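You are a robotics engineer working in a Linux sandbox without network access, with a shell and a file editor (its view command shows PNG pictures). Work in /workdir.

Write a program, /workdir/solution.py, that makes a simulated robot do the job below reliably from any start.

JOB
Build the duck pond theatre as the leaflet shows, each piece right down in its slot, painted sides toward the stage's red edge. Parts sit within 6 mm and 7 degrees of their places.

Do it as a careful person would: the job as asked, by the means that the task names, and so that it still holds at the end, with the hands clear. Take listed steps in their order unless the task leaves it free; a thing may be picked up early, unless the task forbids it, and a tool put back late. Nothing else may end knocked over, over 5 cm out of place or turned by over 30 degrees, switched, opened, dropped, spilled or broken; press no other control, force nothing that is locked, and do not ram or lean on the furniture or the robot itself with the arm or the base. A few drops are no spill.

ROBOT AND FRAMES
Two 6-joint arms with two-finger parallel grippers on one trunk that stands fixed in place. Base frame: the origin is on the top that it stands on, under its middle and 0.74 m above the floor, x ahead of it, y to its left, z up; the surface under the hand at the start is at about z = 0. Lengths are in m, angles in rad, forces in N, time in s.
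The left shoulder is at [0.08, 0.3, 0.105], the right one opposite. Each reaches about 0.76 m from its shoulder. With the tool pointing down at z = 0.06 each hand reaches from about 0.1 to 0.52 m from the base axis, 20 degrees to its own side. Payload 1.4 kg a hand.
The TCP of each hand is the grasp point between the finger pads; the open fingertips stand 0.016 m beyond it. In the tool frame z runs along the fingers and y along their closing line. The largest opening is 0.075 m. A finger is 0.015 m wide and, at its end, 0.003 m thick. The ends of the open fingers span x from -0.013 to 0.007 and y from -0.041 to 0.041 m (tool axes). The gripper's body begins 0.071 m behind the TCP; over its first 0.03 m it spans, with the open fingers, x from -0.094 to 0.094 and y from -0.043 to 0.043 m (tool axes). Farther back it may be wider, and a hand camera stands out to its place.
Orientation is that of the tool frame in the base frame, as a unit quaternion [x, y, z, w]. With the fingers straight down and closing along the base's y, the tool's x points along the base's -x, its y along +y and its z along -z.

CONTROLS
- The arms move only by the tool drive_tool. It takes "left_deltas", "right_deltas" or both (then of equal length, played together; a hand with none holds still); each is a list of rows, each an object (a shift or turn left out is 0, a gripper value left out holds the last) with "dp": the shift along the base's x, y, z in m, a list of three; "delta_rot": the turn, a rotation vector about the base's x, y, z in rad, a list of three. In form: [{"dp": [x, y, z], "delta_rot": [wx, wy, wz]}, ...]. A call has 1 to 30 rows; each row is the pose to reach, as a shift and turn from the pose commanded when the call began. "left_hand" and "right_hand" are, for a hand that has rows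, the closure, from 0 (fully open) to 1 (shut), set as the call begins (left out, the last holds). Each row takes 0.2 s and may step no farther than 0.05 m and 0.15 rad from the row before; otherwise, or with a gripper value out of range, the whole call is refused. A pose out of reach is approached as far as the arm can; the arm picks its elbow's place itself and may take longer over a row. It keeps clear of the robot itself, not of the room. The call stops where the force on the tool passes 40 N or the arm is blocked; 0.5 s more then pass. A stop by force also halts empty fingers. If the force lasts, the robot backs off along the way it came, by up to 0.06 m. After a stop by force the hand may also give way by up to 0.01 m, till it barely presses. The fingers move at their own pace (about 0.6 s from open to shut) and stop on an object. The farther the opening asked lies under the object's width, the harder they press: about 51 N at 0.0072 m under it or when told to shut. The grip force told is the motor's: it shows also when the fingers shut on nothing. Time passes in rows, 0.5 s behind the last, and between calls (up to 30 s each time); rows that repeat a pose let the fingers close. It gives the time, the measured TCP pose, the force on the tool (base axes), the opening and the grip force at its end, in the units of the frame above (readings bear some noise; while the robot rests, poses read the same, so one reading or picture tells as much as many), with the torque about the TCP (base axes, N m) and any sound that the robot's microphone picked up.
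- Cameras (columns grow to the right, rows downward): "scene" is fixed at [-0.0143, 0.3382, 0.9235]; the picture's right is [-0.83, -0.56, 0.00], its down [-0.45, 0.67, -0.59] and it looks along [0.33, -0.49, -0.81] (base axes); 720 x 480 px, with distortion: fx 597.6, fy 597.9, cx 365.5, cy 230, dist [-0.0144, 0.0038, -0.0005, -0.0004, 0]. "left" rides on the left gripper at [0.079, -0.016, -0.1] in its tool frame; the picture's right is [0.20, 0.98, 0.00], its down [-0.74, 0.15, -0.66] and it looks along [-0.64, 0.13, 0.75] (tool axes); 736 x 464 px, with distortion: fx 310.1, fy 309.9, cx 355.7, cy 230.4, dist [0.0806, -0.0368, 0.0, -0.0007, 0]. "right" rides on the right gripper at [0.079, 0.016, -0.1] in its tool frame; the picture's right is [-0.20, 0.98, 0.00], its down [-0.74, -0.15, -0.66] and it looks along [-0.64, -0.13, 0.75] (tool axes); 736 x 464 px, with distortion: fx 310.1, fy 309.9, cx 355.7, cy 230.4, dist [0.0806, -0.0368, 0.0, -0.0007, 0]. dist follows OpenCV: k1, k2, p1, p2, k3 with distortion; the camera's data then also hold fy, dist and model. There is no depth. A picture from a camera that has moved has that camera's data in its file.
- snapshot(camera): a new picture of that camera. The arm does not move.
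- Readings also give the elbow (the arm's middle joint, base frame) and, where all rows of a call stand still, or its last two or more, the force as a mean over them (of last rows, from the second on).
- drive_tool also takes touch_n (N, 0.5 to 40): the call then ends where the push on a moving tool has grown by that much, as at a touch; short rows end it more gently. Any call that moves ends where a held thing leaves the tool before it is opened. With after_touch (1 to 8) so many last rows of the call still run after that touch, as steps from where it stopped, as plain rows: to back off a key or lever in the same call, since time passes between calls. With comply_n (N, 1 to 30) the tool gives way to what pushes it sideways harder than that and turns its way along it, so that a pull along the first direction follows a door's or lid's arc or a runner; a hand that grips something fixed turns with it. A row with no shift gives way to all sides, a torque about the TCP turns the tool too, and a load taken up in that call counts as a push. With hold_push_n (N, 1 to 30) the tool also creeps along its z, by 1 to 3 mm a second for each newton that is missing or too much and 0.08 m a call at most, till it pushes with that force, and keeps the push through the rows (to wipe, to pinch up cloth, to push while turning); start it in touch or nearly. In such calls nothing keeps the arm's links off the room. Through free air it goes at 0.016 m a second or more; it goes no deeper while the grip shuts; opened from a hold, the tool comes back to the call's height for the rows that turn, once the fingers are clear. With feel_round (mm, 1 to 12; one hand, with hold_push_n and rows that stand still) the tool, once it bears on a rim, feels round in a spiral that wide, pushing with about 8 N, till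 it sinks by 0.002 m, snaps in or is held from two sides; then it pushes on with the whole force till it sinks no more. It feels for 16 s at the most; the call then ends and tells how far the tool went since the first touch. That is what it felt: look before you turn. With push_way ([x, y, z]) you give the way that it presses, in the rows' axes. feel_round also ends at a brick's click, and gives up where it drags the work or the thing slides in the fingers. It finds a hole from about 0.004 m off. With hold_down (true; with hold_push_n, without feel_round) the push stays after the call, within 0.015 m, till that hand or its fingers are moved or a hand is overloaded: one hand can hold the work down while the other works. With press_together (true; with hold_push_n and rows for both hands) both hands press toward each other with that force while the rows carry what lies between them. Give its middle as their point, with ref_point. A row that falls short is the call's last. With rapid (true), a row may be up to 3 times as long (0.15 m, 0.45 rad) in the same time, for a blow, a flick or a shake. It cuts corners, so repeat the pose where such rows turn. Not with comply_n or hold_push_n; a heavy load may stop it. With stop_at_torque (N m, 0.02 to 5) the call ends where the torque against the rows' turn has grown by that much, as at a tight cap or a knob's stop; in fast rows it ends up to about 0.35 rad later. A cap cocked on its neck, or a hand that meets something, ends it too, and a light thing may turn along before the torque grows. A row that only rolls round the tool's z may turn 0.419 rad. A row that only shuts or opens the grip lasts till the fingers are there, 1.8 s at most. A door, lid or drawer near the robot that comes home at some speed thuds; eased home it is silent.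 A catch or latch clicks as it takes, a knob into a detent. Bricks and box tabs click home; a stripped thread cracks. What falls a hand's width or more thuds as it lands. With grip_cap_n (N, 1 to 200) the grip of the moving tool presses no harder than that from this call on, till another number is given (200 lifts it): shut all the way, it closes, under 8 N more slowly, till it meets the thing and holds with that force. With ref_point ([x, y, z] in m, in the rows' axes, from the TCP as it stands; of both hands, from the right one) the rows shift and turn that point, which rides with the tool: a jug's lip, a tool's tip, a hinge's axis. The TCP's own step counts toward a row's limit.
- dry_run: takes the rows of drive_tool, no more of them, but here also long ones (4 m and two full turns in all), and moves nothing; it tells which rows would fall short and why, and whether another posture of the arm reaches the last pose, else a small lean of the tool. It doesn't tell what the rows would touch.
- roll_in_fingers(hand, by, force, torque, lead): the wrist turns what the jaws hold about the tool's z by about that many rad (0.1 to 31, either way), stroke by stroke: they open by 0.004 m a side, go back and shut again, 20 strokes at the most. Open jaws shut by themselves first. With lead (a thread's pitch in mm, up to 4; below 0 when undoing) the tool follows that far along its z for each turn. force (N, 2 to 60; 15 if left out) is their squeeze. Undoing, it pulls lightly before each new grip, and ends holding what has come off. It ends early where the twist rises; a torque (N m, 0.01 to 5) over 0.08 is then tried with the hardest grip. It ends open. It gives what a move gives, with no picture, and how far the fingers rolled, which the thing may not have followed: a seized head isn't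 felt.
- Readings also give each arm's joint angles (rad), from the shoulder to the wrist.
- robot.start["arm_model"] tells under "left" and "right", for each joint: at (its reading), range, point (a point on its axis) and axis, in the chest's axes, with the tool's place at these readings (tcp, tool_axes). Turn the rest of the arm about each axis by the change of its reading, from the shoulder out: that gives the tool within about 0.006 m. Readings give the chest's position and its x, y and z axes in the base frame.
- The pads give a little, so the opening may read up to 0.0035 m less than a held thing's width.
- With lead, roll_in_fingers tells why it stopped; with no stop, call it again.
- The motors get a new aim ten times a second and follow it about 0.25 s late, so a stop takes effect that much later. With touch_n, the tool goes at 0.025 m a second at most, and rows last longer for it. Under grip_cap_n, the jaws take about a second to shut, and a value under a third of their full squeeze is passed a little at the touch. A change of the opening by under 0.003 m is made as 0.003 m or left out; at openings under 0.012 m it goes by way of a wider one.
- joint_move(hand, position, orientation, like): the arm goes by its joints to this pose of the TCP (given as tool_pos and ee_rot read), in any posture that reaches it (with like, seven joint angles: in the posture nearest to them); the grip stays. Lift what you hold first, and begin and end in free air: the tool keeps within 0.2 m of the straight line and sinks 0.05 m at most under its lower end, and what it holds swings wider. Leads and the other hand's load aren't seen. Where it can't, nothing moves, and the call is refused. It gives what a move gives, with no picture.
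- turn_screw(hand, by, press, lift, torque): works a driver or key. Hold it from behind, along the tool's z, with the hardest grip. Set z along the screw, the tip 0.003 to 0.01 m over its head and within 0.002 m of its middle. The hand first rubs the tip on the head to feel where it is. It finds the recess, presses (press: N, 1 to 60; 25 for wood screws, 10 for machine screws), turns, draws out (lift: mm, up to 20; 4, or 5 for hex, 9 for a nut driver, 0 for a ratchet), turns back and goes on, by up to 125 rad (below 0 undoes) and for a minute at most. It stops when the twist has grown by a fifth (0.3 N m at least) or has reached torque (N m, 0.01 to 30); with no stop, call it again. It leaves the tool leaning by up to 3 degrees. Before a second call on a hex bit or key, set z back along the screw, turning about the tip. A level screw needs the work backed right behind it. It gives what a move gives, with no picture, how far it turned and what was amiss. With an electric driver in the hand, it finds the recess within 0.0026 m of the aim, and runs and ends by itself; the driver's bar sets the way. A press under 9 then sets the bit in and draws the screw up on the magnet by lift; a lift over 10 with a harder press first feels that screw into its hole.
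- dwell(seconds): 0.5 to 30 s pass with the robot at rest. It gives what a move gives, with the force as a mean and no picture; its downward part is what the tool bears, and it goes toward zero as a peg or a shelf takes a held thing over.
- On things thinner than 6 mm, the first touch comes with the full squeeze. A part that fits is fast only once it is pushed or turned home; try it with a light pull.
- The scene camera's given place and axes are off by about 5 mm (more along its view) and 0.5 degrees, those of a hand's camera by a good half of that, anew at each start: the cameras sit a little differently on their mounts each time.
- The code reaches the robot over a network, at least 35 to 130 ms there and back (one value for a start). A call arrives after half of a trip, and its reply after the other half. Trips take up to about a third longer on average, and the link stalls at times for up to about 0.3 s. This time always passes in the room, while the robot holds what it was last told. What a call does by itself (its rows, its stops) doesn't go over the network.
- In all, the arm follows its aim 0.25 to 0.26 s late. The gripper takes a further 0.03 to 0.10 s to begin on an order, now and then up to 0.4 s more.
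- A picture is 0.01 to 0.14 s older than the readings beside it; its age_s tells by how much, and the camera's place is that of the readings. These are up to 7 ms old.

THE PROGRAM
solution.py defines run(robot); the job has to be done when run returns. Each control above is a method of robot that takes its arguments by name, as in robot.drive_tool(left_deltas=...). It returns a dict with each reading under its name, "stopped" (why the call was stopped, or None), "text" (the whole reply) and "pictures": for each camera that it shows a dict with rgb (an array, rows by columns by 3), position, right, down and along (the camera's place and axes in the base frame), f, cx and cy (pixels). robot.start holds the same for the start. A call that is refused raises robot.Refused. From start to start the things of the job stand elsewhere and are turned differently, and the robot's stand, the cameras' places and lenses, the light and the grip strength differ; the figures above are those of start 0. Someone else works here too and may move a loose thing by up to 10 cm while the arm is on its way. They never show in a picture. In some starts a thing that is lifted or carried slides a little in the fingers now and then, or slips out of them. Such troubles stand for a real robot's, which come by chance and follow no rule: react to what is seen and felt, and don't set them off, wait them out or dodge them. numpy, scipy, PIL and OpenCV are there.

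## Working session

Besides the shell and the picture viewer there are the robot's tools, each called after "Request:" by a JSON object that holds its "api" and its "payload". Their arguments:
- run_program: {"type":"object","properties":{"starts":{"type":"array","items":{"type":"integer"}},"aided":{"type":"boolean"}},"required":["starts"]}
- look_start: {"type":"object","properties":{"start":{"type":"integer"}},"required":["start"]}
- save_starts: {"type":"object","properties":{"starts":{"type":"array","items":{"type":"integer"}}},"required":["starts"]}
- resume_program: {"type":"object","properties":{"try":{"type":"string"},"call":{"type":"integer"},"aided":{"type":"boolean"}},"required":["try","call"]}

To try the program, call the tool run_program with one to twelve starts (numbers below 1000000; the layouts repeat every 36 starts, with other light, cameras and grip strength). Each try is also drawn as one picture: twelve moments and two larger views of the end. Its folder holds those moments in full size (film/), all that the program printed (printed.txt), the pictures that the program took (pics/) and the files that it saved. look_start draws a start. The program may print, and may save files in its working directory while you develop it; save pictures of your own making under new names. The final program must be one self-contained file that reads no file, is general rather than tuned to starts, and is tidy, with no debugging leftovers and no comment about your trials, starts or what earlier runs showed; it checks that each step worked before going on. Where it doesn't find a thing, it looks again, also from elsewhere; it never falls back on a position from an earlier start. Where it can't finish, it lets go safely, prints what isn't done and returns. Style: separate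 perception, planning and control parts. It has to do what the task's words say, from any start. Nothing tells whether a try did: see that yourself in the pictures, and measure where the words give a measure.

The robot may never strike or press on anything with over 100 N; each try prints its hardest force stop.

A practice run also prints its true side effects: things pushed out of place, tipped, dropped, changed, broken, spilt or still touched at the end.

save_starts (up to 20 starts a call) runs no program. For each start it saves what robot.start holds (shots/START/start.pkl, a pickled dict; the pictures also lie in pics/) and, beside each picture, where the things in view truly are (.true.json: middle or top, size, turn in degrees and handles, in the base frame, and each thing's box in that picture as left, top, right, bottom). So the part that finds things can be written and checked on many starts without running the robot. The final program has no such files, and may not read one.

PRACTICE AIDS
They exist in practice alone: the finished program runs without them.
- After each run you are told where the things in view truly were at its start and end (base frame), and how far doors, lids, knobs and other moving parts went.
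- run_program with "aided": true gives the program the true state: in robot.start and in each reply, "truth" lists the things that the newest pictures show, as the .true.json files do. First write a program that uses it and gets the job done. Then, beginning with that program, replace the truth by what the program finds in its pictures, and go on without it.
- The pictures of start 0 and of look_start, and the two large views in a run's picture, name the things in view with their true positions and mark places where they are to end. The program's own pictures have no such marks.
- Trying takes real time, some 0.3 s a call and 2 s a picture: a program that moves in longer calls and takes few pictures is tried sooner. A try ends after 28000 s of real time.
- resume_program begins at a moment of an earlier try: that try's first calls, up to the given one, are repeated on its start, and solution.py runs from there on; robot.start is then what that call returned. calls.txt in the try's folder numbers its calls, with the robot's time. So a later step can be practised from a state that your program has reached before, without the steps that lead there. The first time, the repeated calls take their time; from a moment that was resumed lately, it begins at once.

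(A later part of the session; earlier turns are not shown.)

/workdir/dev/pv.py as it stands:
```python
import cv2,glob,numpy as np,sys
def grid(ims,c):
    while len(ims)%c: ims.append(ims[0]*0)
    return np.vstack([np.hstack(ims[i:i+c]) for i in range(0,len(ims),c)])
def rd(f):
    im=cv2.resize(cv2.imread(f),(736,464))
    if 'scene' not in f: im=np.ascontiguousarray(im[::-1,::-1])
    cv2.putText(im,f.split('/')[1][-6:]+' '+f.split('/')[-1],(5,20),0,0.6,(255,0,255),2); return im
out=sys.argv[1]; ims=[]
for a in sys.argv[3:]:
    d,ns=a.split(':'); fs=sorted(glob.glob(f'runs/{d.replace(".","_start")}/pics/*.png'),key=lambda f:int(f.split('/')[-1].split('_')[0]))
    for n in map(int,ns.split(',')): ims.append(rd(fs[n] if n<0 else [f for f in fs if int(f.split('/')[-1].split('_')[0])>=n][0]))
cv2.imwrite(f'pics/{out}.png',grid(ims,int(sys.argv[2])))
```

```bash
cd /workdir && cat src/p7_plan.py
```

```text
# ======================================================================================
# Planning
# ======================================================================================


def other(hand):
    return HANDS[hand == "left"]


def nearest(bodies, centres, radii, horizon=0.04):
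    """For each set of balls the least distance to the bodies, up to the horizon."""
    points, radii = centres.reshape(-1, 3).T.copy(), np.broadcast_to(radii, centres.shape[:-1]).ravel()
    least = np.full(len(radii), horizon)

    def near(local, low, high, chosen):
        return np.maximum(low[:, None] - local, local - high[:, None]).max(0) - radii[chosen] < least[chosen]

    for body in bodies:
        local = body.pose[:3, :3].T @ (points - body.pose[:3, 3:])
        some = np.flatnonzero(near(local, body.shape.low, body.shape.high, np.s_[:]))
        for solid, box in zip(body.shape.solids, body.shape.boxes) if len(some) else ():
            few = some[near(local.take(some, 1), *box, some)]
            if len(few):
                least[few] = np.minimum(least[few], solid.distance(local.take(few, 1).T) - radii[few])
    return least.reshape(centres.shape[:-1]).min(-1)


def between(first, first_radii, second, second_radii):
    """The least distance between two sets of balls, or between those of each pair in two stacks of sets."""
    if first.ndim == 3:
        pairs = zip(first, np.broadcast_to(second, (len(first), *second.shape[-2:])))
        return np.array([between(a, first_radii, b, second_radii) for a, b in pairs])
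    return ((cdist(first, second) - second_radii).min(1) - first_radii).min()


class Space:
    """The room that one arm has, with a certain gap between its fingers and perhaps a piece between them."""
    LEAST_MARGIN = 0.045

    def __init__(self, world, hand, gap, held=None, grip=None, without=(), extra=(), alone=False):
        self.world, self.hand, self.gap = world, hand, gap
        self.chain, self.stand = CHAINS[hand], world.belief.stand(hand)
        self.bodies = [*extra] + [body for body in world.obstacles() if body is not held and body not in without]
        self.load = None if held is None else carry(grip, held.shape.points[held.shape.rank < 0.12])
        self.errors = world.belief.joint_errors(hand, world.belief.readings[hand], np.zeros(6))
        self.rivals = []
        if not alone:
            self.beside(world.belief.joints(other(hand)))

    def beside(self, q, gap=None):
        """Keeps clear of the other arm at these joint angles, in truth and as the robot reckons it."""
        rival = other(self.hand)
        self.rivals.append((self.world.arm_balls(rival, q, gap), self.world.read_balls(rival, q, gap)))
        return self

    def near_seat(self, piece, play=SLOT_PLAY):
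        self.bodies = [self.world.giving_way(body, piece, play) for body in self.bodies]
        return self

    def balls(self, q):
        return carry(self.stand, self.chain.balls(q, self.gap))

    def solve(self, tool):
        return self.chain.solve(inverse(self.stand) @ tool)

    def tool(self, q):
        return self.stand @ self.chain.tool(q)

    def margin(self, q):
        return np.minimum(self.chain.margin(q), self.chain.margin(q - self.errors))

    def clearance(self, q):
        """For a stack of joint angles; where a joint is too near its limit there is none."""
        reached = self.margin(q) > self.LEAST_MARGIN
        result, q = np.full(len(q), -1.0), q[reached]
        if len(q):
            centres, radii = self.balls(q), self.chain.radii
            if self.load is not None:
                centres = np.concatenate([carry(self.tool(q), self.load), centres], 1)
                radii = np.r_[np.full(len(self.load), MM), radii]
            least = nearest(self.bodies, centres[:, :-5], radii[:-5])
            least = np.minimum(least, 2 * (between(centres[:, :-15], radii[:-15], centres[:, -9:], radii[-9:]) - 0.012))
            for true, read in self.rivals:
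                apart = between(centres, radii, true, self.chain.berth)
                near = apart < 0.08
                own = self.world.read_balls(self.hand, q[near], self.gap)
                reckoned = between(own, self.chain.radii, read, self.chain.berth)
                least[near] = np.min([least[near], apart[near], reckoned - 0.003], 0)
            result[reached] = least
        return result

    def line(self, tool, shift, step=0.004):
        """Joint angles along a straight shift of the tool."""
        count = int(np.ceil(np.linalg.norm(shift) / step))
        return self.solve(shifted(tool, np.linspace(0, 1, count + 1)[:, None] * shift))

    def depth(self, tool):
        """How far the tool can sink before it touches, up to 0.015 m."""
        return MM * np.cumprod(self.clearance(self.line(tool, -0.015 * UP, MM)) > 0).sum()

    def way_out(self, tool):
        """The best straight shift in the plane of the pads that takes the fingers clear, and the clearance on it."""
        best = (-np.inf, None, -1)
        for angle in np.radians([0, 20, -20, 40, -40, 65, -65, 90, -90]):
            way = tool[:3, :3] @ (np.sin(angle), 0, -np.cos(angle))
            clearances = self.clearance(self.line(tool, 0.1 * way, 0.005))
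            for end in range(3, len(clearances)):
                least = clearances[:end + 1].min()
                if clearances[end] > 0.0105 and least > -0.002:
                    score = min(least, 0.004) * 1000 - 0.4 * abs(angle) - 0.08 * end + 70 * min(clearances[end], 0.018)
                    best = max(best, (score, 0.005 * end * way, least), key=lambda option: option[0])
        return best[1:]


class Router:
    """Finds paths in joint space that keep more room the farther they are from their ends."""
    ROOM = 0.018
    WEIGHTS = np.array([0.45, 0.45, 0.35, 0.26, 0.2, 0.12])

    def __init__(self, space, start, goal, rng):
        self.space, self.rng, self.ends = space, rng, np.array([start, goal])
        space.LEAST_MARGIN = min(space.LEAST_MARGIN, space.margin(self.ends).min() - 0.005)
        self.at_ends = np.maximum(space.clearance(self.ends), (-0.03, -0.004))

    def length(self, step):
        return np.linalg.norm(step * self.WEIGHTS, axis=-1)

    def free(self, a, b):
        q = np.linspace(a, b, int(self.length(b - a) / 0.006) + 2)
        needed = np.minimum(self.room, (self.at_ends - 0.0015 + 0.12 * self.length(q[:, None] - self.ends)).min(1))
        return all((self.space.clearance(q[part]) >= needed[part]).all() for part in (np.s_[3::6], np.s_[:]))

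    def route(self):
        for self.room in (self.ROOM, self.ROOM / 2):
            path = list(self.ends) if self.free(*self.ends) else self._grown()
            if path:
                return self._shortened(path)
        return None

    def _roomier(self, q):
        """A short step from these joint angles that gains room and height."""
        way, best = np.zeros(6), []
        for length, scatter in ((0.006, 1), (0.012, 0.3), (0.025, 0.2), (0.04, 0.12)):
            ways = unit(way + scatter * self.rng.normal(size=(60, 6)))
            nodes = q + length * ways / self.WEIGHTS
            gains = (self.space.clearance(nodes) + 0.1 * self.space.tool(nodes)[:, 2, 3]
                     + 0.04 * np.minimum(self.space.margin(nodes), 0.3))
            order = np.argsort(-gains)
            way, best = unit(ways[order[:4]].mean(0)), [nodes[order[0]]] + best
        return next((node for node in best if self.free(q, node)), q)

    def _grown(self):
        """Grows two trees from the ends till they meet: first out of the narrows, then at random."""
        chain = self.space.chain
        low, high = np.maximum(self.ends.min(0) - 0.8, chain.LOW), np.minimum(self.ends.max(0) + 0.8, chain.HIGH)
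        trees = [[[end]] for end in self.ends]
        for attempt in range(700):
            grown, opposite = trees[attempt % 2], trees[1 - attempt % 2]
            if attempt < 10 or self.rng.random() < 0.05:
                branch = grown[-1] if attempt < 10 else grown[self.rng.integers(len(grown))]
                node = self._roomier(branch[-1])
            else:
                aim = self.rng.uniform(low, high)
                branch = min(grown, key=lambda path: self.length(path[-1] - aim))
                step = aim - branch[-1]
                node = branch[-1] + step * min(1, self.rng.uniform(0.04, 0.16) / self.length(step))
            if self.free(branch[-1], node):
                grown.append(branch + [node])
                meeting = min(opposite, key=lambda path: self.length(path[-1] - node))
                if self.free(node, meeting[-1]):
                    path = grown[-1] + meeting[::-1]
                    return path[::-1] if attempt % 2 else path
        return None

    def _shortened(self, path):
        kept, here = [path[0]], 0
        while here < len(path) - 1:
            here = next(k for k in range(len(path) - 1, here, -1) if k == here + 1 or self.free(path[here], path[k]))
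            kept.append(path[here])
        return kept


class Grasp:
    """A hand, the tool's pose in the frame of the piece that it takes, and the piece's width there. If it takes
    the piece from the other hand, the offer is that arm's joint angles."""
    OPENING, RELEASE = 0.010, 0.005

    def __init__(self, hand, tool, width, opening=OPENING):
        self.hand, self.tool, self.width, self.open_gap, self.offer = hand, tool, width, width + opening, None
        self.by_faces = abs(tool[0, 1]) > 0.7

    @property
    def plane(self):
        """A point and the normal of the plane that lies midway between the pinched sides of the piece."""
        if self.by_faces:
            return np.zeros(3), np.eye(3)[0]
        return carry(self.tool, FINGERTIP), unit(self.tool[:3, 1] * (0, 1, 1))

    def aim(self, place, planned):
        """The tool's pose for a piece that is found a little off the planned place. Fingers that go for its edges
        need not turn with it."""
        return pose((place @ self.tool)[:3, 3], ((place if self.by_faces else planned) @ self.tool)[:3, :3])


def thickness(piece):
    return piece.shape.handle.high[2] - piece.shape.handle.low[2]


Pinches = collections.namedtuple("Pinches", "tools marks width")


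def face_pinches(piece):
    """Poses of the tool that pinch the piece by its faces, with a mark for how well each holds it."""
    solid = piece.shape.handle
    step = np.clip((solid.high - solid.low)[:2] / 12, 0.003, 0.011)
    middle = (solid.high + solid.low) / 2
    offsets = [np.arange(-int(h / s), int(h / s) + 1) * s for h, s in zip((solid.high - solid.low)[:2] / 2, step)]
    spots = np.array([(middle[2], middle[0] + y, middle[1] + z) for y in offsets[0] for z in offsets[1]])
    tools, marks = [], []
    for side, tilt in itertools.product((1, -1), np.radians(np.arange(-170, 181, 10))):
        axes = about(0, tilt) @ np.array([[0, side, 0], [side, 0, 0], [0, 0, -1]])
        frames = pose(spots - axes @ PINCH, axes)
        cover = (solid.distance(carry(frames, PAD)) < -0.0008).mean(1)
        roots = carry(frames, [(x, 0, -0.055) for x in np.linspace(-0.09, 0.005, 12)])
        kept = (cover > 0.45) & (piece.shape.distance(roots).min(1) > 0)
        mark = 4 * np.minimum(cover, 0.85) - 14 * np.abs(spots[:, 1]) - 3 * spots[:, 2] - 0.3 * min(tilt ** 2, 2)
        tools.append(frames[kept])
        marks.append(mark[kept])
    return Pinches(np.concatenate(tools), np.concatenate(marks), thickness(piece))


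def askew(pinches):
    """The same pinches with the fingers leaning toward either face, which a loose piece follows as they shut."""
    leans = pose(PINCH, about(0, np.array([-0.25, -0.12, 0.12, 0.25]))) @ pose(-PINCH)
    marks = (pinches.marks - [[1], [0], [0], [1]]).ravel()
    return Pinches(np.concatenate([pinches.tools @ lean for lean in leans]), marks, pinches.width)


def edge_pinches(piece, rng, count=130):
    """Sets of poses in which the fingertips pinch a lying piece from above by two opposite edges."""
    solid, down = piece.shape.solids[0], np.array([-np.sign(piece.pose[2, 0]), 0, 0])
    depth = solid.high[2] - solid.low[2]
    rim = np.insert(solid.outline, 0, solid.low[2] + depth / 2, 1)
    points, ways, _ = sampled(zip(rim, np.roll(rim, -1, 0)), 0.003)
    spans, normals = points - points[:, None], np.cross(ways, (1, 0, 0))
    widths, facing = np.linalg.norm(spans, axis=2), (unit(spans) * normals).sum(2)
    facing = np.minimum(facing, facing.T)
    pairs = np.argwhere((facing > 0.93) & (widths > 0.01) & (widths < 0.06))
    flips, skews, tilts, reaches = np.array(list(itertools.product(
        (0, np.pi), np.linspace(-0.3, 0.3, 7), np.linspace(-0.8, 0.8, 9), np.array([0.2, 0.5, 0.75]) * depth))).T
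    for first, second in rng.permutation(pairs)[:count]:
        middle, across, width = (points[first] + points[second]) / 2, unit(spans[first, second]), widths[first, second]
        axes = np.c_[np.cross(across, down), across, down] @ about(2, flips) @ about(0, skews) @ about(1, tilts)
        tips = middle + np.outer(reaches - depth / 2 - 0.005 * np.abs(np.sin(tilts)), down)
        bites = reaches - width / 2 * np.abs(skews)
        marks = (100 * facing[first, second] - 120 * abs(middle[1]) + 600 * np.minimum(bites, 0.008)
                 - 6 * np.abs(skews) - 3 * np.abs(tilts))
        yield Pinches(pose(tips - axes @ FINGERTIP, axes)[bites > 0.002], marks[bites > 0.002], width)


class Station:
    """Where a hand takes a piece, or leaves it in its seat, with a mark for how well each grasp suits that."""

    def __init__(self, world, piece, hand, pinches, room, play, at_seat):
        rise, (tools, _, width) = piece.part.gate + 0.005, pinches
        places = [world.goal(piece) @ piece.part.way_in(height) if at_seat else shifted(piece.pose, height * UP)
                  for height in (0, rise)]
        self.tools, self.room, self.exits = places[0] @ tools, room, {}
        gap = width + (Grasp.RELEASE if at_seat else Grasp.OPENING)
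        self.open = Space(world, hand, gap, without=[piece], alone=True)
        shut = Space(world, hand, width, without=[piece], alone=True)
        if at_seat:
            self.open.near_seat(piece, play)
            shut.near_seat(piece, play)
        low, high = (shut.solve(place @ tools) for place in places)
        margins = np.minimum(shut.margin(low), shut.margin(high))
        self.marks = np.full(len(tools), -np.inf)
        self.open.LEAST_MARGIN = shut.LEAST_MARGIN = 0.03 + 12 * room
        reached = np.flatnonzero(margins > shut.LEAST_MARGIN)
        for batch in np.array_split(reached, len(reached) // 200 + 1) if len(reached) else ():
            least = self.open.clearance(low[batch])
            batch, least = batch[least > room], least[least > room]
            least = np.minimum(least, shut.clearance(high[batch]))
            marks = 7 * np.minimum(margins[batch], 0.2) + 400 * np.minimum(least, 0.005)
            self.marks[batch] = np.where(least > room, marks, -np.inf)
        self.open.bodies.append(Body(piece.shape, places[0]))

    def has_exit(self, index):
        if index not in self.exits:
            out, least = self.open.way_out(self.tools[index])
            self.exits[index] = out is not None and least > min(self.room - 0.001, 0.001)
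        return self.exits[index]


def can_set_in(world, piece):
    """Whether the hand that holds the piece can bring it to its seat as it is held now."""
    if not world.is_pinched(piece):
        return False
    held = Pinches(inverse(world.belief[piece.name])[None], 0, thickness(piece))
    return np.isfinite(Station(world, piece, world.holder(piece), held, -0.0015, SLOT_PLAY, True).marks[0])


def find_offer(world, piece, give, take, rng):
    """Joint angles at which one hand holds the piece out for the other, or None."""
    grasps, radii, berth = (give, take), CHAINS[give.hand].radii, CHAINS[give.hand].berth
    giver = Space(world, give.hand, give.open_gap, piece, inverse(give.tool), alone=True)
    taker = Space(world, take.hand, take.open_gap, without=[piece], alone=True)
    spots = carry(world.trunk.pose, rng.uniform((0.15, -0.2, 0.18), (0.45, 0.2, 0.45), (6000, 3)))
    frames = pose(spots, Rotation.from_quat(rng.normal(size=(len(spots), 4))).as_matrix())
    for _ in range(4):
        margins = np.min([space.margin(space.solve(frames @ grasp.tool @ pose((0, 0, back))))
                          for space, grasp in zip((giver, taker), grasps) for back in (0, -0.05)], 0)
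        order = np.argsort(frames[:, 2, 3] - 2 * np.minimum(margins, 0.25))[:60]
        frames, margins = frames[order[margins[order] > 0]], margins[order[margins[order] > 0]]
        if len(frames) == 0:
            return None
        q = giver.solve(frames @ give.tool), taker.solve(frames @ take.tool)
        read = [world.read_balls(grasp.hand, angles, grasp.open_gap) for grasp, angles in zip(grasps, q)]
        room = np.min([giver.clearance(q[0]) - 0.022, taker.clearance(q[1]) - 0.022, 0.1 * margins,
                       between(giver.balls(q[0]), radii, taker.balls(q[1]), berth),
                       between(read[0], radii, read[1], berth)], 0)
        best = np.argsort(-room)[:15]
        for k in best[room[best] > 0.008][:2]:
            offered, widest = [Body(piece.shape, frames[k])], max(give.open_gap, take.open_gap)
            sides = [Space(world, grasp.hand, grasp.open_gap, without=[piece], extra=offered, alone=True)
                     .beside(rival[k], widest) for grasp, rival in zip(grasps, q[::-1])]
            if all(side.way_out(frames[k] @ grasp.tool)[1] > 0.002 for side, grasp in zip(sides, grasps)):
                return q[0][k]
        frames = np.repeat(frames[best], 100, 0)
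        frames = pose(frames[:, :3, 3] + rng.normal(0, 0.03, (len(frames), 3)),
                      Rotation.from_rotvec(rng.normal(0, 0.2, (len(frames), 3))).as_matrix() @ frames[:, :3, :3])
    return None


def rooms_between(firsts, seconds):
    """For each pair of grasps from the two lists, about how far apart the hands are while both hold the piece."""
    chain = CHAINS[firsts[0].hand]
    few = np.r_[0:len(chain.hand):5, -9:-5]
    a, b = (np.array([carry(grasp.tool, CHAINS[grasp.hand].hand_balls(grasp.open_gap)[few]) for grasp in grasps])
            for grasps in (firsts, seconds))
    radii = chain.hand[few, 3]
    gaps = (cdist(balls, b.reshape(-1, 3)).reshape(len(few), len(b), -1) - radii[:, None, None] for balls in a)
    return np.array([(gap.min(0) - radii).min(1) for gap in gaps]) - 0.01


class GraspPlanner:
    """Finds the shortest chain of grasps, from hand to hand, that takes a piece to its seat."""

    def __init__(self, world, piece, rng, room, play):
        self.world, self.piece, self.rng, self.holder = world, piece, rng, world.holder(piece)
        self.faces = face_pinches(piece)
        self.station = functools.partial(Station, world, piece, room=room, play=play)
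        self.goals = {hand: self.station(hand, self.faces, at_seat=True) for hand in HANDS}

    def direct(self):
        """A grasp that serves from where the piece stands to its seat."""
        starts = {hand: self.station(hand, self.faces, at_seat=False) for hand in HANDS if not self.holder}
        options = []
        for hand, start in starts.items():
            marks = self.faces.marks + np.minimum(start.marks, self.goals[hand].marks)
            options += [(marks[k], hand, k) for k in np.flatnonzero(np.isfinite(marks))]
        for _, hand, k in sorted(options, reverse=True)[:60]:
            if starts[hand].has_exit(k) and self.goals[hand].has_exit(k):
                return Grasp(hand, self.faces.tools[k], self.faces.width)
        return None

    def indirect(self, *choices):
        """The next grasp of the best chain with one or two changes of hand. A piece that is not held yet
        is taken by one of these sets of pinches."""
        if self.holder:
            held = Grasp(self.holder, inverse(self.world.belief[self.piece.name]), self.world.belief.gaps[self.holder])
            held.mark, held.has_exit = 0, lambda: True
            firsts = {self.holder: [held]}
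        else:
            firsts = {hand: [] for hand in HANDS}
            for hand, pinches in itertools.product(HANDS, choices):
                station = self.station(hand, pinches, at_seat=False)
                firsts[hand] += self._some(hand, pinches, station, 400 // len(choices))
        lasts = {hand: self._some(hand, self.faces, self.goals[hand], 80) for hand in HANDS}
        short = [chain for hand in firsts for chain in self._chains(firsts[hand], lasts[other(hand)])]
        long = (chain for hand in firsts
                for chain in self._chains(firsts[hand], self._some(other(hand), self.faces, None, 300), lasts[hand]))
        for chains in (short, long):
            chains = (grasps for _, grasps in sorted(chains, key=lambda chain: -chain[0])
                      if grasps[0].has_exit() and grasps[-1].has_exit())
            for grasps in itertools.islice(chains, 15):
                offers = (find_offer(self.world, self.piece, *pair, self.rng) for pair in zip(grasps, grasps[1:]))
                grasps[1].offer = next(offers)
                if grasps[1].offer is not None and all(offer is not None for offer in offers):
                    return grasps[1] if self.holder else grasps[0]
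        return None

    def _some(self, hand, pinches, station, count):
        """A varied choice among the pinches that suit a station, or among all."""
        marks, grasps = pinches.marks + (station.marks if station else 0), []
        for k in np.argsort(-marks - 1.5 * self.rng.gumbel(size=len(marks)))[:min(count, np.isfinite(marks).sum())]:
            grasps.append(Grasp(hand, pinches.tools[k], pinches.width))
            grasps[-1].mark, grasps[-1].has_exit = marks[k], functools.partial(Station.has_exit, station, k)
        return grasps

    def _chains(self, firsts, seconds, thirds=None):
        """For each second grasp, a first and perhaps a third that go well with it, and the chain's mark."""
        sides = [firsts] if thirds is None else [firsts, thirds]
        if not seconds or not all(sides):
            return []
        marks, partners = np.array([grasp.mark for grasp in seconds]), []
        for side in sides:
            rooms = rooms_between(seconds, side)
            fits = np.where(rooms > 0.005, 150 * np.minimum(rooms, 0.035), -np.inf) + [grasp.mark for grasp in side]
            fits = fits + 0.4 * self.rng.gumbel(size=fits.shape)
            marks = marks + fits.max(1)
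            partners.append([side[k] for k in fits.argmax(1)])
        return [(mark, (first, second, *third))
                for mark, second, first, *third in zip(marks, seconds, *partners) if np.isfinite(mark)]


def choose_grasp(world, piece, rng):
    """The next grasp on the piece's way: roomy rather than tight, by one hand rather than by two, and square
    on its faces rather than askew or by its edges."""
    planners = []
    for room, play in ((0.0025, 0), (0.001, SLOT_PLAY / 3), (0.0005, 0.8 * SLOT_PLAY)):
        planners.append(GraspPlanner(world, piece, rng, room, play))
        if grasp := planners[-1].direct():
            return grasp
    faces = planners[0].faces
    for choices in [[faces]] + world.is_loose(piece) * [[askew(faces)], list(edge_pinches(piece, rng))]:
        if grasp := planners[0].indirect(*choices) or planners[2].indirect(*choices):
            return grasp
    return None


def bites_well(world, piece, grasp):
    """Whether both fingers get half way down the edges of a lying piece before one stands on something."""
    tool, space = piece.pose @ grasp.tool, Space(world, grasp.hand, grasp.open_gap, without=[piece], alone=True)
    tips = carry(shifted(tool, -space.depth(tool) * UP), FINGERTIP + np.outer((1, -1), (0, grasp.width / 2, 0)))
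    return (carry(inverse(piece.pose), tips)[:, 0] * piece.pose[2, 0] < 0).all()


def choose_shove(world, piece, rng):
    """For a piece that lies beside a step: open fingers over its edges, and the least shift along their closing line
    after which they sink well deeper. None if there is no such."""
    options = []
    for (tools, marks, width), hand in itertools.product(list(edge_pinches(piece, rng)), HANDS):
        tools = shifted(tools, 0.004 * piece.pose[2, :3])
        station = Station(world, piece, hand, Pinches(tools, marks, width), 0.0005, 0, False)
        marks = 0.15 * marks + station.marks + 2 * np.abs(tools[:, 0, 2]) + rng.gumbel(size=len(marks)) / 2
        options += [(marks[k], station, k, Grasp(hand, tools[k], width)) for k in np.flatnonzero(np.isfinite(marks))]
    for _, station, k, grasp in sorted(options, key=lambda option: -option[0])[:400]:
        tool, space = station.tools[k], Space(world, grasp.hand, grasp.open_gap, without=[piece], alone=True)
        for way in np.outer((1, -1), unit(tool[:3, 1] * (1, 1, 0))):
            depths = np.array([space.depth(shifted(tool, step * way)) for step in np.arange(0, 0.025, 0.003)])
            for step in np.flatnonzero(depths[:-3] > depths[0] + 0.005)[:1]:
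                if depths[:step + 4].all() and station.has_exit(k):
                    return grasp, 0.003 * step * way
    return None


def choose_drag(world, piece, grasp):
    """A piece that is lifted by its edges far from its middle swings down. This tells the shift that brings its middle
    toward where the fingers have room, or None if there is no need or no way."""
    tool, space = piece.pose @ grasp.tool, Space(world, grasp.hand, grasp.open_gap, without=[piece], alone=True)
    shift = (carry(tool, FINGERTIP) - piece.middle) * (1, 1, 0)
    free = np.minimum.accumulate(space.clearance(space.line(shifted(tool, 0.002 * UP), shift))) > 0
    return free.mean() * shift if free.mean() > 0.3 and np.linalg.norm(shift) > 0.05 else None


def choose_steadying(world, piece):
    """A grasp whose wide open fingers go round the top of a leaning piece and close where it would stand upright."""
    (tools, _, width), opening = face_pinches(piece), 0.028
    heights = carry(tools, PINCH[None])[:, 0, 2]
    places = world.leaning(piece, 0) @ tools[heights > heights.max() - 0.02]
    options = []
    for hand in HANDS:
        space = Space(world, hand, width + opening, alone=True)
        q = space.solve(places)
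        free = Space(world, hand, width + opening, without=[piece], alone=True).clearance(q)
        marks = 7 * np.minimum(space.margin(q), 0.2) + 100 * np.minimum(free, 0.015) - 5 * np.abs(places[:, 1, 3])
        options += [(marks[k], space, places[k]) for k in np.flatnonzero((free > 0.005) & (space.clearance(q) > 0.001))]
    for _, space, tool in sorted(options, key=lambda option: -option[0])[:40]:
        if space.way_out(tool)[1] > 0.001:
            return Grasp(space.hand, inverse(piece.pose) @ tool, width, opening)
    return None


def choose_rest(space, rng):
    """A pose of the tool at which its load and it are as low as can be, 0.02 m over a bare part of the table."""
    tools = space.tool(rng.uniform(space.chain.LOW, space.chain.HIGH, (20000, 6)))
    points = carry(tools, np.r_[space.load[::8], space.chain.hand_balls(space.gap)[::8]])
    tools = shifted(tools, np.outer(0.025 - points[..., 2].min(1), UP))
    heights = carry(tools, space.load[::8])[..., 2].mean(1)
    order = np.argsort(heights)
    on_table = (np.abs(tools[order, :2, 3]) < (0.25, 0.5)).all(1)
    order = order[(space.margin(space.solve(tools[order])) > 0.15) & on_table][:600]
    free = order[space.clearance(space.solve(tools[order])) > 0.016]
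    return tools[free[0]] if len(free) else None


def choose_view(world, space, hand, points, facing, rng, distance=0.15, room=0.02):
    """Joint angles from which the hand's camera sees the points best: from the side they face, and from no
    nearer than the distance."""
    chain, mount, target, here = space.chain, world.belief[hand, "mount"], points.mean(0), world.belief.joints(hand)
    scene, rival = world.bodies(), world.arm_balls(other(hand))

    def framed(local):
        x, y = np.moveaxis(local[..., :2] / np.maximum(local[..., 2:], 1e-3), -1, 0)
        return np.minimum(1.05 - np.abs(x), np.minimum(y + 0.68, 0.6 * np.abs(x) - 0.05 - y))

    def share_seen(camera):
        eye = camera[:3, 3]
        lengths, rays = np.linalg.norm(points - eye, axis=1), unit(points - eye)
        seen = (trace(eye, rays, scene, 0.3 * MM)[0] > lengths - MM) & (framed(rays @ camera[:3, :3]) > 0)
        along = np.clip((rival - eye) @ rays.T, 0, lengths)
        gaps = np.linalg.norm(eye + along[..., None] * rays - rival[:, None], axis=2)
        return (seen & (gaps > chain.radii[:, None]).all(0)).mean()

    q, best = rng.uniform(chain.LOW, chain.HIGH, (30000, 6)), []
    q[:, 0] = rng.uniform(-1.3, 1.7, len(q))
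    for scatter in (0.25, 0.12, 0.06):
        cameras = space.tool(q) @ mount
        offsets = cameras[:, :3, 3] - target
        lengths = np.linalg.norm(offsets, axis=1)
        scores = np.log(np.maximum(offsets @ unit(np.asarray(facing, float)), 1e-3) / lengths)
        scores -= np.abs(np.log(lengths / distance))
        scores += 4 * np.minimum(framed(carry(inverse(cameras), points[::len(points) // 7 + 1])), 0.2).mean(1)
        scores += 3 * np.minimum(np.sin(q[:, 4]), 0.6) - 0.06 * np.linalg.norm(q - here, axis=1)
        order = np.flatnonzero((space.margin(q) > 0.08) & (cameras[:, 2, 3] > 0.05) & (offsets[:, 2] > 0.01))
        order = order[np.argsort(-scores[order])][:300]
        order = order[space.clearance(q[order]) > room][:25]
        best += [(scores[k] + 3 * share_seen(cameras[k]), q[k]) for k in order]
        best = sorted(best, key=lambda option: -option[0])[:5]
        if not best:
            return None
        q = np.vstack([angles + rng.normal(0, scatter, (500, 6)) for _, angles in best])
    return best[0][1]
```

```bash
cd /workdir && sed -n 1,135p src/p3_robot.py; python3 dev/pv.py a 2 033.972010:157,159,167,168
```

```text
# ======================================================================================
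# The robot: kinematics and shape
# ======================================================================================

WIDEST_GAP = 0.075
# Sections of a finger in the tool's frame (mm): z, x from and to, inner and outer face beyond half the gap.
FINGER = np.array([(16, -4.4, 6.1, 0, 3), (4, -15.6, 6.1, 0, 5), (-5.7, -23.7, 6.1, 0.3, 6.5),
                   (-49.6, -65.5, 6.6, 3.6, 22.9)])
FINGER_SHAPES = {side: Shape([Wedge(*np.multiply(pair, (1, 1, 1, side, side)), DARK)
                              for pair in zip(FINGER, FINGER[1:])]) for side in (1, -1)}


def finger_balls():
    """Balls (x, y, z, radius in mm) that fill a finger, with smaller ones along the rim of its heel."""
    balls = []
    for z in (14.5, 10, 4, -3, -11, -21, -33, -45):
        back, front, inner, outer = (np.interp(-z, -FINGER[:, 0], FINGER[:, k]) for k in range(1, 5))
        radius = (outer - inner) / 2
        for x in np.linspace(back + 0.7 * radius, front - 0.7 * radius, int((front - back) / max(1.7 * radius, 5)) + 1):
            balls.append((x, inner + radius, z, radius))
    balls += [(x, 19.5, -56.5, 5.5) for x in np.linspace(-88, 3, 11)] + [(x, 9, -56.5, 6) for x in (-87, -77, -67, 2)]
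    balls += [(x, np.interp(-z, (30, 51), (13, 21)), z, 3.5) for x, z in
              ((-45, -32), (-51, -37), (-57, -42), (-65, -46), (-73, -50), (-81, -52), (4, -33), (4, -42), (4, -50))]
    return np.array(balls)


PAD = MM * np.array([(x, 0, z) for z, back in ((14.5, -5), (10, -9), (5, -14), (0, -17))
                     for x in np.linspace(back, 5, 4)])
PINCH, FINGERTIP = PAD.mean(0), np.array([0.85, 0, 16]) * MM


class Chain:
    """One arm as built. Joint angles come as arrays of six, or stacks of them."""
    LOW = np.array([-2.583, -1.536, 0.035, -1.536, 0.035, -2.059])
    HIGH = np.array([3.019, 2.059, 3.054, 1.536, 3.107, 2.059])
    SHOULDER, UPPER, FORE, WRIST = 0.02, 0.264, np.array([0.245, 0, 0.06]), 0.074
    TOOL = np.array([0.044, 0, 0.1662])
    FLANGE = about(1, np.pi / 2)
    MASSES = np.array([0.9, 0.9, 0.45, 0.4, 0.7])

    def __init__(self, hand):
        self.side = 1 if hand == "right" else -1
        self.foot = np.array([0.06, -0.3 * self.side, 0.105])
        lens = np.array([79, 16.5 * self.side, -100])
        across, along = unit(np.array([[-0.203 * self.side, 0.979, 0], [-0.643, -0.133 * self.side, 0.754]]))
        self.mount = pose(lens * MM, Rotation.from_matrix(np.c_[across, np.cross(along, across), along]).as_matrix())
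        camera = lens + (8, 2 * self.side, -9)
        rigid = [(x, *ring) for x in np.linspace(-89, 2, 9) for side in (1, -1)
                 for ring in ((38 * side, -77, 6), (30 * side, -67, 5.5))]
        rigid += [(x, y, -70, 8) for x in (-86, 0) for y in (-20, -7, 7, 20)]
        rigid += [(x, y, -85, 14) for x in np.linspace(-80, -7, 4) for y in np.linspace(-29, 29, 4)]
        rigid += [(-44, 0, z, 34) for z in (-115, -140, -165)] + [(-85, 0, -108, 20), (*camera, 20)]
        rigid += [(*spot, 8) for spot in np.linspace(camera, (-20, 0, -135), 8)[1:-1]]
        finger = finger_balls()
        self.hand = np.vstack([finger, finger * (1, -1, 1, 1), rigid]) * MM
        self.sliding = np.r_[np.ones(len(finger)), -np.ones(len(finger)), np.zeros(len(rigid))]
        self.radii = np.r_[self.hand[:, 3], [0.04] * 2, [0.042] * 7, [0.042] * 6]
        self.berth = self.radii + np.r_[np.where(self.sliding, 0.002, 0.008), [0.015] * 15]

    def frames(self, q):
        """The tool's pose, a point on each joint's axis, and the axes."""
        q = np.moveaxis(np.asarray(q, float), -1, 0)
        turret = about(2, self.side * q[0])
        upper, fore = turret @ about(1, q[1]), turret @ about(1, q[1] + q[2] - np.pi / 2)
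        wrist = fore @ about(1, q[3])
        head = wrist @ about(2, self.side * (np.pi / 2 - q[4]))
        tool = head @ about(0, self.side * q[5]) @ self.FLANGE
        links = [0 * turret[..., 0], self.SHOULDER * turret[..., 0], self.UPPER * upper[..., 2], fore @ self.FORE,
                 self.WRIST * wrist[..., 0], 0 * turret[..., 0]]
        points = self.foot + np.cumsum(np.stack(links, -2), -2)
        axes = [self.side * turret[..., 2], turret[..., 1], turret[..., 1], turret[..., 1],
                -self.side * wrist[..., 2], self.side * head[..., 0]]
        return pose(points[..., 5, :] + tool @ self.TOOL, tool), points, np.stack(axes, -2)

    def tool(self, q):
        return self.frames(q)[0]

    def rates(self, q):
        """How the tool shifts and turns with each joint."""
        tool, points, axes = self.frames(q)
        return np.r_[np.cross(axes, tool[:3, 3] - points).T, axes.T]

    def solve(self, tool):
        """The joint angles for a pose of the tool; not a number where the arm is too short."""
        wrist = tool[..., :3, 3] - tool[..., :3, :3] @ self.TOOL - self.foot
        yaw = np.arctan2(wrist[..., 1], wrist[..., 0])
        head = about(2, -yaw) @ tool[..., :3, :3] @ self.FLANGE.T
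        swing = np.arcsin(np.clip(head[..., 1, 0], -1, 1))
        pitch = np.arctan2(-head[..., 0, 0], -head[..., 2, 0]) + np.pi / 2
        rest = about(2, -swing) @ about(1, -pitch) @ head
        out = np.hypot(wrist[..., 0], wrist[..., 1]) - self.SHOULDER - self.WRIST * np.cos(pitch)
        up = wrist[..., 2] + self.WRIST * np.sin(pitch)
        fore = np.linalg.norm(self.FORE)
        cosine = (out ** 2 + up ** 2 - self.UPPER ** 2 - fore ** 2) / (2 * self.UPPER * fore)
        bend = np.arccos(np.where(np.abs(cosine) < 1, cosine, np.nan))
        shoulder = np.arctan2(out, up) - np.arctan2(fore * np.sin(bend), self.UPPER + fore * np.cos(bend))
        elbow = bend + np.arctan2(self.FORE[2], self.FORE[0])
        roll = np.arctan2(rest[..., 2, 1], rest[..., 1, 1])
        return np.stack([self.side * yaw, shoulder, elbow, pitch - shoulder - elbow + np.pi / 2,
                         np.pi / 2 - self.side * swing, self.side * roll], -1)

    def margin(self, q):
        """How far the joints are from their limits, and the arm from a straight elbow or a wrist over the shoulder."""
        fore = q[..., 1] + q[..., 2]
        out = (self.SHOULDER + self.UPPER * np.sin(q[..., 1]) + self.FORE[0] * np.sin(fore)
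               - self.FORE[2] * np.cos(fore) + self.WRIST * np.sin(fore + q[..., 3]))
        least = np.min([np.minimum(q - self.LOW, self.HIGH - q).min(-1), 0.35 * (q[..., 2] - 0.3),
                        0.5 * (np.sin(q[..., 4]) - 0.15), 2 * (out - 0.04)], axis=0)
        return np.nan_to_num(least, nan=-1)

    def load(self, q):
        """The torques of the arm's weight about its joints."""
        tool, points, axes = self.frames(q)
        centres = np.concatenate([(points[..., 1:5, :] + points[..., 2:, :]) / 2, carry(tool, [(-0.04, 0, -0.11)])], -2)
        carried = np.triu(np.ones((6, 6)))[:, 1:] * self.MASSES * 9.81
        moments = carried @ centres - carried.sum(1)[:, None] * points
        return moments[..., 0] * axes[..., 1] - moments[..., 1] * axes[..., 0]

    def hand_balls(self, gap):
        return self.hand[:, :3] + np.outer(self.sliding, (0, gap / 2, 0))

    def balls(self, q, gap):
        """The centres of balls that fill the hand, the wrist (2), the forearm (7) and the upper arm (6)."""
        tool, points, axes = self.frames(q)
        shoulder, elbow, wrist, head = (points[..., k:k + 1, :] for k in range(1, 5))
        return np.concatenate([carry(tool, self.hand_balls(gap)), head, head - 0.045 * self.side * axes[..., 4:5, :],
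                               wrist + (elbow - wrist) * np.linspace(0, 1, 7)[:, None],
                               elbow + (shoulder - elbow) * np.linspace(0, 1, 7)[1:, None]], -2)


CHAINS = {hand: Chain(hand) for hand in HANDS}


def finger_bodies(tool, gap):
    return [Body(FINGER_SHAPES[side], tool @ pose((0, side * gap / 2, 0))) for side in (1, -1)]
```

```bash
cd /workdir && cat src/p2_kit.py; cat src/p4b_finder.py | sed -n 1,75p
```

```text
# ======================================================================================
# The kit. All in mm. The board's frame: origin on the table under the stage's middle, x toward the back.
# A piece's frame: origin where its shoulder meets the middle of its tab, painted face toward -x.
# ======================================================================================

TABLE, WALL, DARK = (225, 195, 135), (205, 192, 175), (70, 70, 66)
MAT, WOOD, WOOD_SIDE = (85, 128, 115), (232, 208, 150), (135, 118, 80)
WHITE, HOLE, CARD_EDGE, CARD_BACK = (235, 235, 225), (70, 62, 48), (205, 208, 195), (136, 140, 131)
GRASS, POND, BANK, RED, YELLOW = (170, 225, 110), (155, 215, 250), (220, 160, 100), (175, 50, 45), (215, 170, 30)
BROWN, ORANGE = (110, 72, 42), (228, 112, 38)
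TABLE_REACH = np.array([450, 650])
MAT_TOP, RACK_TOP, STAGE_TOP, TAB_DEPTH = 9, 24, 29, 13
SLOT_WIDTH, PILLAR_HEIGHT, NOTCH_DEPTH, HOOK_LENGTH = 4.4, 128, 8, 15.5
SLOT_PLAY = 0.06  # rad that a card can lean either way in its slot
LEAFLET_LEAN = np.radians(30)


def tab(length, root=0, end=-TAB_DEPTH):
    half, knee = length / 2, end + 3 * np.sign(root - end)
    full, tip = (-2, 2, -half, half), (-0.7, 0.7, 1.3 - half, half - 1.3)
    return [Wedge((root, *full), (knee, *full), CARD_EDGE), Wedge((knee, *full), (end, *tip), CARD_EDGE)]


def card(outline, paint, decals, tab_length):
    return Shape([Prism(outline, (-2, 2), paint, CARD_EDGE, CARD_BACK, decals)] + tab(tab_length))


def sky_shape():
    outline = [(105, 0), (105, 140), (-42, 140), (-42, 132), (-62, 132), (-62, 140), (-105, 140), (-105, 0)]
    cloud = merged([ellipse(0, 20, 22, 7.5), ellipse(6, 26, 10, 8), ellipse(-8, 25, 8.5, 6)]) - (0, 20)
    return card(outline, (150, 205, 235), [(cloud + (57, 112), WHITE), (cloud + (1, 96), WHITE)], 100)


def hill_shape():
    light, dark, frame = ellipse(49.5, 0, 89.5, 76), ellipse(-50, 0, 94, 58), rectangle(-103, 103, 0, 90)
    dots = [(ellipse(y, z, 2), WHITE) for y, z in ((48, 62), (30, 58), (12, 50), (2, 38), (-14, 42), (-32, 47))]
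    return card(merged([light, dark], frame), (120, 185, 80), [(merged([dark], frame), (85, 155, 65))] + dots, 76)


def tree_shape(crown_colour, dot_colour):
    trunk = [(17.4, 0), (7, 13), (6, 62), (-6, 62), (-7, 13), (-17.4, 0)]
    crown = [ellipse(14.5, 70, 17.2), ellipse(-14.5, 70, 17.2), ellipse(0, 88, 21.8)]
    dots = [(ellipse(y, z, 2.7), dot_colour) for y, z in ((9, 98), (-8, 96), (6, 84), (18, 70), (-2, 68), (-17, 73))]
    return card(merged([trunk] + crown), BROWN, [(merged(crown), crown_colour)] + dots, 28)


def wave_shape(crests, height, paint, tab_length):
    top = np.c_[11.0 * np.arange(-crests + 1, crests), height - 5 * (np.arange(2 * crests - 1) % 2)]
    foam = np.r_[top - (0, 4.8), top[::-1] - (0, 7.0)]
    return card(np.r_[top, [(top[-1, 0], 0), (top[0, 0], 0)]], paint, [(foam, (190, 210, 215))], tab_length)


def duck_shape(scale, tab_length):
    head, beak = ellipse(13.5, 41.9, 14.2), ellipse(29, 40.5, 9.2, 3.9)
    outline = merged([ellipse(-0.9, 14.3, 27.7, 18.5), head, beak, [(-18.7, 27), (-34, 37), (-27.7, 13), (-18.7, 13)]])
    decals = [(merged([beak], rectangle(27.2, 45, 0, 60)), ORANGE), (ellipse(-5.2, 16, 14.7, 8.2), (180, 125, 20)),
              (ellipse(16.6, 45.3, 5.1), WHITE), (ellipse(17.9, 45, 2.6), DARK)]
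    return card(outline * scale, YELLOW, [(shape * scale, colour) for shape, colour in decals], tab_length)


def reed_shape():
    heads = [ellipse(10, 35, 4.1, 9), ellipse(-10, 35, 4.1, 9), ellipse(0, 49, 4.1, 9)]
    stalks = [[(12.8, 0), (14.6, 25.8), (-14.6, 25.8), (-12.8, 0)],
              rectangle(-3.2, 3.2, 20, 44), rectangle(8, 12, 20, 30), rectangle(-12, -8, 20, 30)]
    return card(merged(stalks + heads), (62, 130, 58), [(head, BROWN) for head in heads], 13)


def sun_shape():
    """Its origin is where its hook rests on an edge. It is pinched by its face and its hook."""
    rim, shaded = (165, 168, 158), (120, 122, 115)
    face = (ellipse(0, 0, 14.6), (240, 200, 25))
    disc = Prism(star(0, 0, 21, 17.2, 12, 15), (-5.4, -2.4), ORANGE, rim, CARD_BACK, [face])
    hook = [Wedge((0, -2.4, 5.4, -9, 9), (12, -2.4, 5.4, -9, 9), shaded),
            Wedge((0, 2.4, 5.4, -9, 9), (-12.5, 2.4, 5.4, -9, 9), shaded),
            Wedge((-12.5, 2.4, 5.4, -9, 9), (-HOOK_LENGTH, 3.4, 4.4, -9, 9), shaded)]
    return Shape([disc] + hook, Prism(rectangle(-9, 9, -12.5, 12), (-5.4, 5.4), ORANGE, CARD_EDGE))


def pillar_shape():
    bands = [(rectangle(-18, 18, 0, 5), YELLOW), (rectangle(-18, 18, 44, 50), YELLOW)]
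    shaft = Prism(rectangle(-18, 18, 0, PILLAR_HEIGHT), (-5, 5), RED, CARD_EDGE, CARD_BACK, bands)
    return Shape([shaft] + tab(22) + tab(22, PILLAR_HEIGHT, PILLAR_HEIGHT + 10))


def arch_shape():
    """Its origin is the middle of its underside."""
    y = np.linspace(-128, 128, 25)
    outline = np.r_[np.c_[y, 39.3 - 13 * (y / 128) ** 2], [(128, 0), (-128, 0)]]
    stars = [(star(y, 18.7, r, 0.45 * r, 5, 90), YELLOW) for y, r in ((0, 11), (45, 9), (-45, 9), (90, 7), (-90, 7))]
    band = (rectangle(-128, 128, 0, 4), YELLOW)
    return Shape([Prism(outline, (-6.5, 6.5), RED, CARD_EDGE, CARD_BACK, [band] + stars)])


class Part:
    """A part of the kit: its place in the racks, its seat in the theatre, and half the span of its tabs.

    Its gate is the height over the seat at which it may first catch, and it passes there best at an offset in x.
    It goes in leaning forward by so many rad, and so many more for each mm of height, to spare the wrist
    or a neighbour.
    """

    def __init__(self, name, shape, rack, seat, span, gate=TAB_DEPTH, offset=0, rests_on=(), lean=(0, 0)):
        self.name, self.shape, self.rests_on, self.lean = name, shape, rests_on, lean
        self.rack, self.seat = pose(np.r_[rack, RACK_TOP][:3] * MM), pose(np.r_[seat, STAGE_TOP][:3] * MM)
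        self.span, self.gate, self.offset = span * MM, gate * MM, offset * MM
        self.hangs, self.stands = len(rests_on) == 1, len(rests_on) == 2
        self.carrier = rests_on[0] if self.hangs else "stage"

    def way_in(self, height, offset=0.0):
        """Its pose at this height on the way in, in the frame of its seat."""
        lean = self.lean[0] + self.lean[1] * np.clip(height / MM - NOTCH_DEPTH, 0, 22)
        return pose((offset, 0, 0), about(1, -lean)) @ pose((0, 0, height))


def kit_list():
    """In the leaflet's order."""
    duckling, reed, pillar = duck_shape(0.583, 18), reed_shape(), pillar_shape()
    return [
        Part("sky", sky_shape(), (182, 267), (82, 0), 50, lean=(0.05, 0)),
        Part("sun", sun_shape(), (-81, 267, 59), (82, -52, STAGE_TOP + 132), 9, 23, -1.8, ["sky"], (0.05, 0.005)),
        Part("hill", hill_shape(), (182, -267), (54, 0), 38, lean=(0.05, 0)),
        Part("apple tree", tree_shape((50, 125, 58), (190, 55, 45)), (112, 322), (26, 66), 14),
        Part("cherry tree", tree_shape((215, 150, 175), WHITE), (112, 212), (26, -66), 14),
        Part("long wave", wave_shape(9, 30, (45, 88, 145), 58), (112, -267), (-2, 0), 29, lean=(0.05, 0)),
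        Part("mother duck", duck_shape(1, 30), (42, 318.7), (-30, 42), 15),
        Part("first duckling", duckling, (42, 204.4), (-30, -16), 9),
        Part("second duckling", duckling, (42, -205.6), (-30, -60), 9),
        Part("left reed", reed, (42, -275), (-58, 76), 6.5),
        Part("right reed", reed, (42, -340), (-58, -76), 6.5),
        Part("short wave", wave_shape(6, 17, (48, 130, 130), 44), (-23, 267), (-58, 0), 22),
        Part("left pillar", pillar, (-23, -222), (-84, 108), 11),
        Part("right pillar", pillar, (-23, -312), (-84, -108), 11),
        Part("arch", arch_shape(), (162, 0, MAT_TOP), (-84, 0, STAGE_TOP + PILLAR_HEIGHT), 108, 10, 0,
             ["left pillar", "right pillar"]),
    ]


def stage_shape(kit):
    slots = [(*part.seat[:2, 3] / MM, 2 * part.span / MM + 1) for part in kit if not part.rests_on]
    decals = [(rectangle(12, 98, -130, 130), GRASS), (rectangle(-98, -70, -130, 130), BANK)]
    for rim, colour in ((1.4, WHITE), (0, HOLE)):
        half = SLOT_WIDTH / 2 + rim
        decals += [(rectangle(x - half, x + half, y - size / 2 - rim, y + size / 2 + rim), colour)
                   for x, y, size in slots]
    outline, side, front = rectangle(-98.5, 98, -130, 130), (110, 95, 65), (140, 48, 42)
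    return Shape([Prism(outline, (MAT_TOP, STAGE_TOP), POND, side, front, decals, flat=True)])


def board_shape():
    """The mat, the racks and the sun's holder."""
    blocks = [rectangle(x - 11, x + 11, y - 95, y + 95) for x in (182, 112, 42, -23) for y in (267, -267)]
    blocks.append(rectangle(-96, -66, 237, 297))
    holder = Wedge((RACK_TOP, -83, -79, 251, 283), (59, -83, -79, 251, 283), CARD_EDGE)
    return Shape([Prism(rectangle(-113, 207, -380, 380), (0, MAT_TOP), MAT, (170, 145, 100), flat=True), holder]
                 + [Prism(block, (MAT_TOP, RACK_TOP), WOOD, WOOD_SIDE, flat=True) for block in blocks])


def leaflet_shape():
    """With the boldest patches of its print. Its origin is where the plane of its face meets the table."""
    green, blue, red = (85, 130, 55), (75, 120, 150), (110, 50, 50)
    patches = [(rectangle(-196.7, -105.7, 55.3, 85.7), green), (rectangle(-196.7, -105.7, 26, 55.3), blue),
               ([(176.3, 244.7), (105, 231.3), (113.7, 219), (186.3, 231.3)], green),
               ([(186.3, 231.3), (113.7, 219), (123.7, 207.3), (196, 219)], blue),
               ([(196, 219), (123.7, 207.3), (124.3, 199.7), (196.7, 213.3)], red),
               ([(64.3, 251.7), (25, 244.3), (25.7, 220.3), (63.7, 227.3)], blue),
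               ([(-0.7, 226), (-74, 212.7), (-74, 188.7), (-0.7, 188.7)], (135, 165, 180)),
               ([(-7, 75.7), (-33.3, 75), (-56.7, 70.7), (-76.7, 62.7), (-76.3, 17.7), (-6, 29.7)], red)]
    return Shape([Prism(rectangle(-210, 210, 6, 306), (0, 10), (200, 205, 200), WHITE, decals=patches)])


def room_shape(leaflet_reach):
    """What the arms keep away from besides the kit: the table, the walls, the shelves and, as long as the leaflet
    is not found, all the room that it may take."""
    blocks = [((-900, 900, -1200, 1200), (-100, 0)), ((440, 700, -1200, 1200), (0, 1000)),
              ((-900, 700, -900, -635), (0, 1000)), ((130, 700, 580, 1500), (0, 1000))]
    leaflet = Wedge((0, 220, 500, -330, 310), (280, 370, 500, -330, 310), WALL)
    return Shape([Wedge((low, *box), (high, *box), WALL) for box, (low, high) in blocks] + [leaflet] * leaflet_reach)


def trunk_shape():
    """The robot's mast, its head and its shoulders, in its base frame."""
    blocks = [((-65, 65, -65, 65), (0, 800)), ((-50, 250, -70, 70), (580, 780))]
    blocks += [((5, 115, y - 55, y + 55), (0, 150)) for y in (300, -300)]
    return Shape([Wedge((low, *box), (high, *box), DARK) for box, (low, high) in blocks])
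# ======================================================================================
# Perception: finding a thing anywhere in a picture
# ======================================================================================


def hues(colours):
    """Colours as shares of their sum, with a little of their brightness."""
    values = np.minimum(colours, 255) + 6.0
    total = values.sum(-1, keepdims=True)
    return np.concatenate([values / total - 1 / 3, 0.1 * np.log(total)], -1)


def misfit(seen, expected):
    """How far hues are from those expected, from 0 to 1; strong ones vary more."""
    tolerance = 0.07 + 0.36 * np.linalg.norm(expected[..., :3], axis=-1)
    return np.minimum(np.linalg.norm(seen - expected, axis=-1) / tolerance, 1)


def sorted_out(colours):
    """A few colours that stand for these, and which of them each is like."""
    _, first, kinds = np.unique((colours // 16) @ (1, 32, 1024), return_index=True, return_inverse=True)
    return colours[first], kinds


def surface(shape, count=160):
    """Patches of a shape as it looks from six sides: their middles, their normals scaled by their areas, and their
    colours in full light."""
    size, patches = shape.high - shape.low, []
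    pitch = np.sqrt(2 * size @ np.roll(size, 1) / count)
    for side in np.r_[np.eye(3), -np.eye(3)]:
        counts = np.where(side, 1, np.ceil(size / pitch)).astype(int)
        eye = (shape.low + shape.high) / 2 + 50 * side
        rays = unit(shape.low + size * (np.array(list(np.ndindex(*counts))) + 0.5) / counts - eye)
        reach, colours = trace(eye, rays, [Body(shape, np.eye(4))])
        area = np.prod(np.where(side, 1, size / counts))
        patches += [(eye + far * ray, area * side, colour)
                    for far, ray, colour in zip(reach, rays, colours / lit(side[None], UP)) if np.isfinite(far)]
    return map(np.array, zip(*patches))


class Ground:
    """The table and what lies on it between the robot's feet and the leaflet: heights, and the look from above."""
    CORNER, CELL, SIZE = np.array([-0.18, -0.6]), 0.003, np.array([160, 400])

    def __init__(self, bodies):
        eye = 50 * UP
        spots = self.CORNER + self.CELL * np.indices(self.SIZE).reshape(2, -1).T
        rays = unit(np.pad(spots, ((0, 0), (0, 1))) - eye)
        reach, colours = trace(eye, rays, bodies)
        self.heights, self.tones = np.maximum(eye[2] + rays[:, 2] * reach, 0), tones(colours)

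    def _cells(self, points):
        cells = np.rint((points[..., :2] - self.CORNER) / self.CELL).astype(int)
        return np.clip(cells, 0, self.SIZE - 1) @ (self.SIZE[1], 1)

    def holds(self, points, beyond=0.0):
        """Whether they are over it, or no farther than this beyond its far side."""
        far = self.CORNER + self.CELL * self.SIZE + (beyond, 0)
        return ((points[..., :2] > self.CORNER) & (points[..., :2] < far)).all(-1)

    def rest(self, shape, frames):
        """The poses raised or lowered till the shape touches."""
        points = carry(frames, shape.some(50))
        return shifted(frames, (self.heights[self._cells(points)] - points[..., 2]).max(1)[:, None] * UP)

    def likeness(self, points, seen):
        """How well the tones seen at these points go with its own."""
        seen, expected = (values - values.mean(0) for values in (seen, self.tones[self._cells(points)]))
        return (seen * expected).sum() / np.sqrt((seen ** 2).sum() * (expected ** 2).sum() + 1)

    def seek(self, views):
        """Its pose on the table that goes best with the colours in these views, whose poses are in the base frame."""
        spots = np.array(list(itertools.product(np.arange(0.1, 0.6, 0.012), np.arange(-0.64, 0.42, 0.012), [0.012])))
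        points = np.vstack([spots[view.shows(spots)] for view in views])
        seen = tones(np.vstack([view.colours(view.project(spots))[view.shows(spots)] for view in views]))
```

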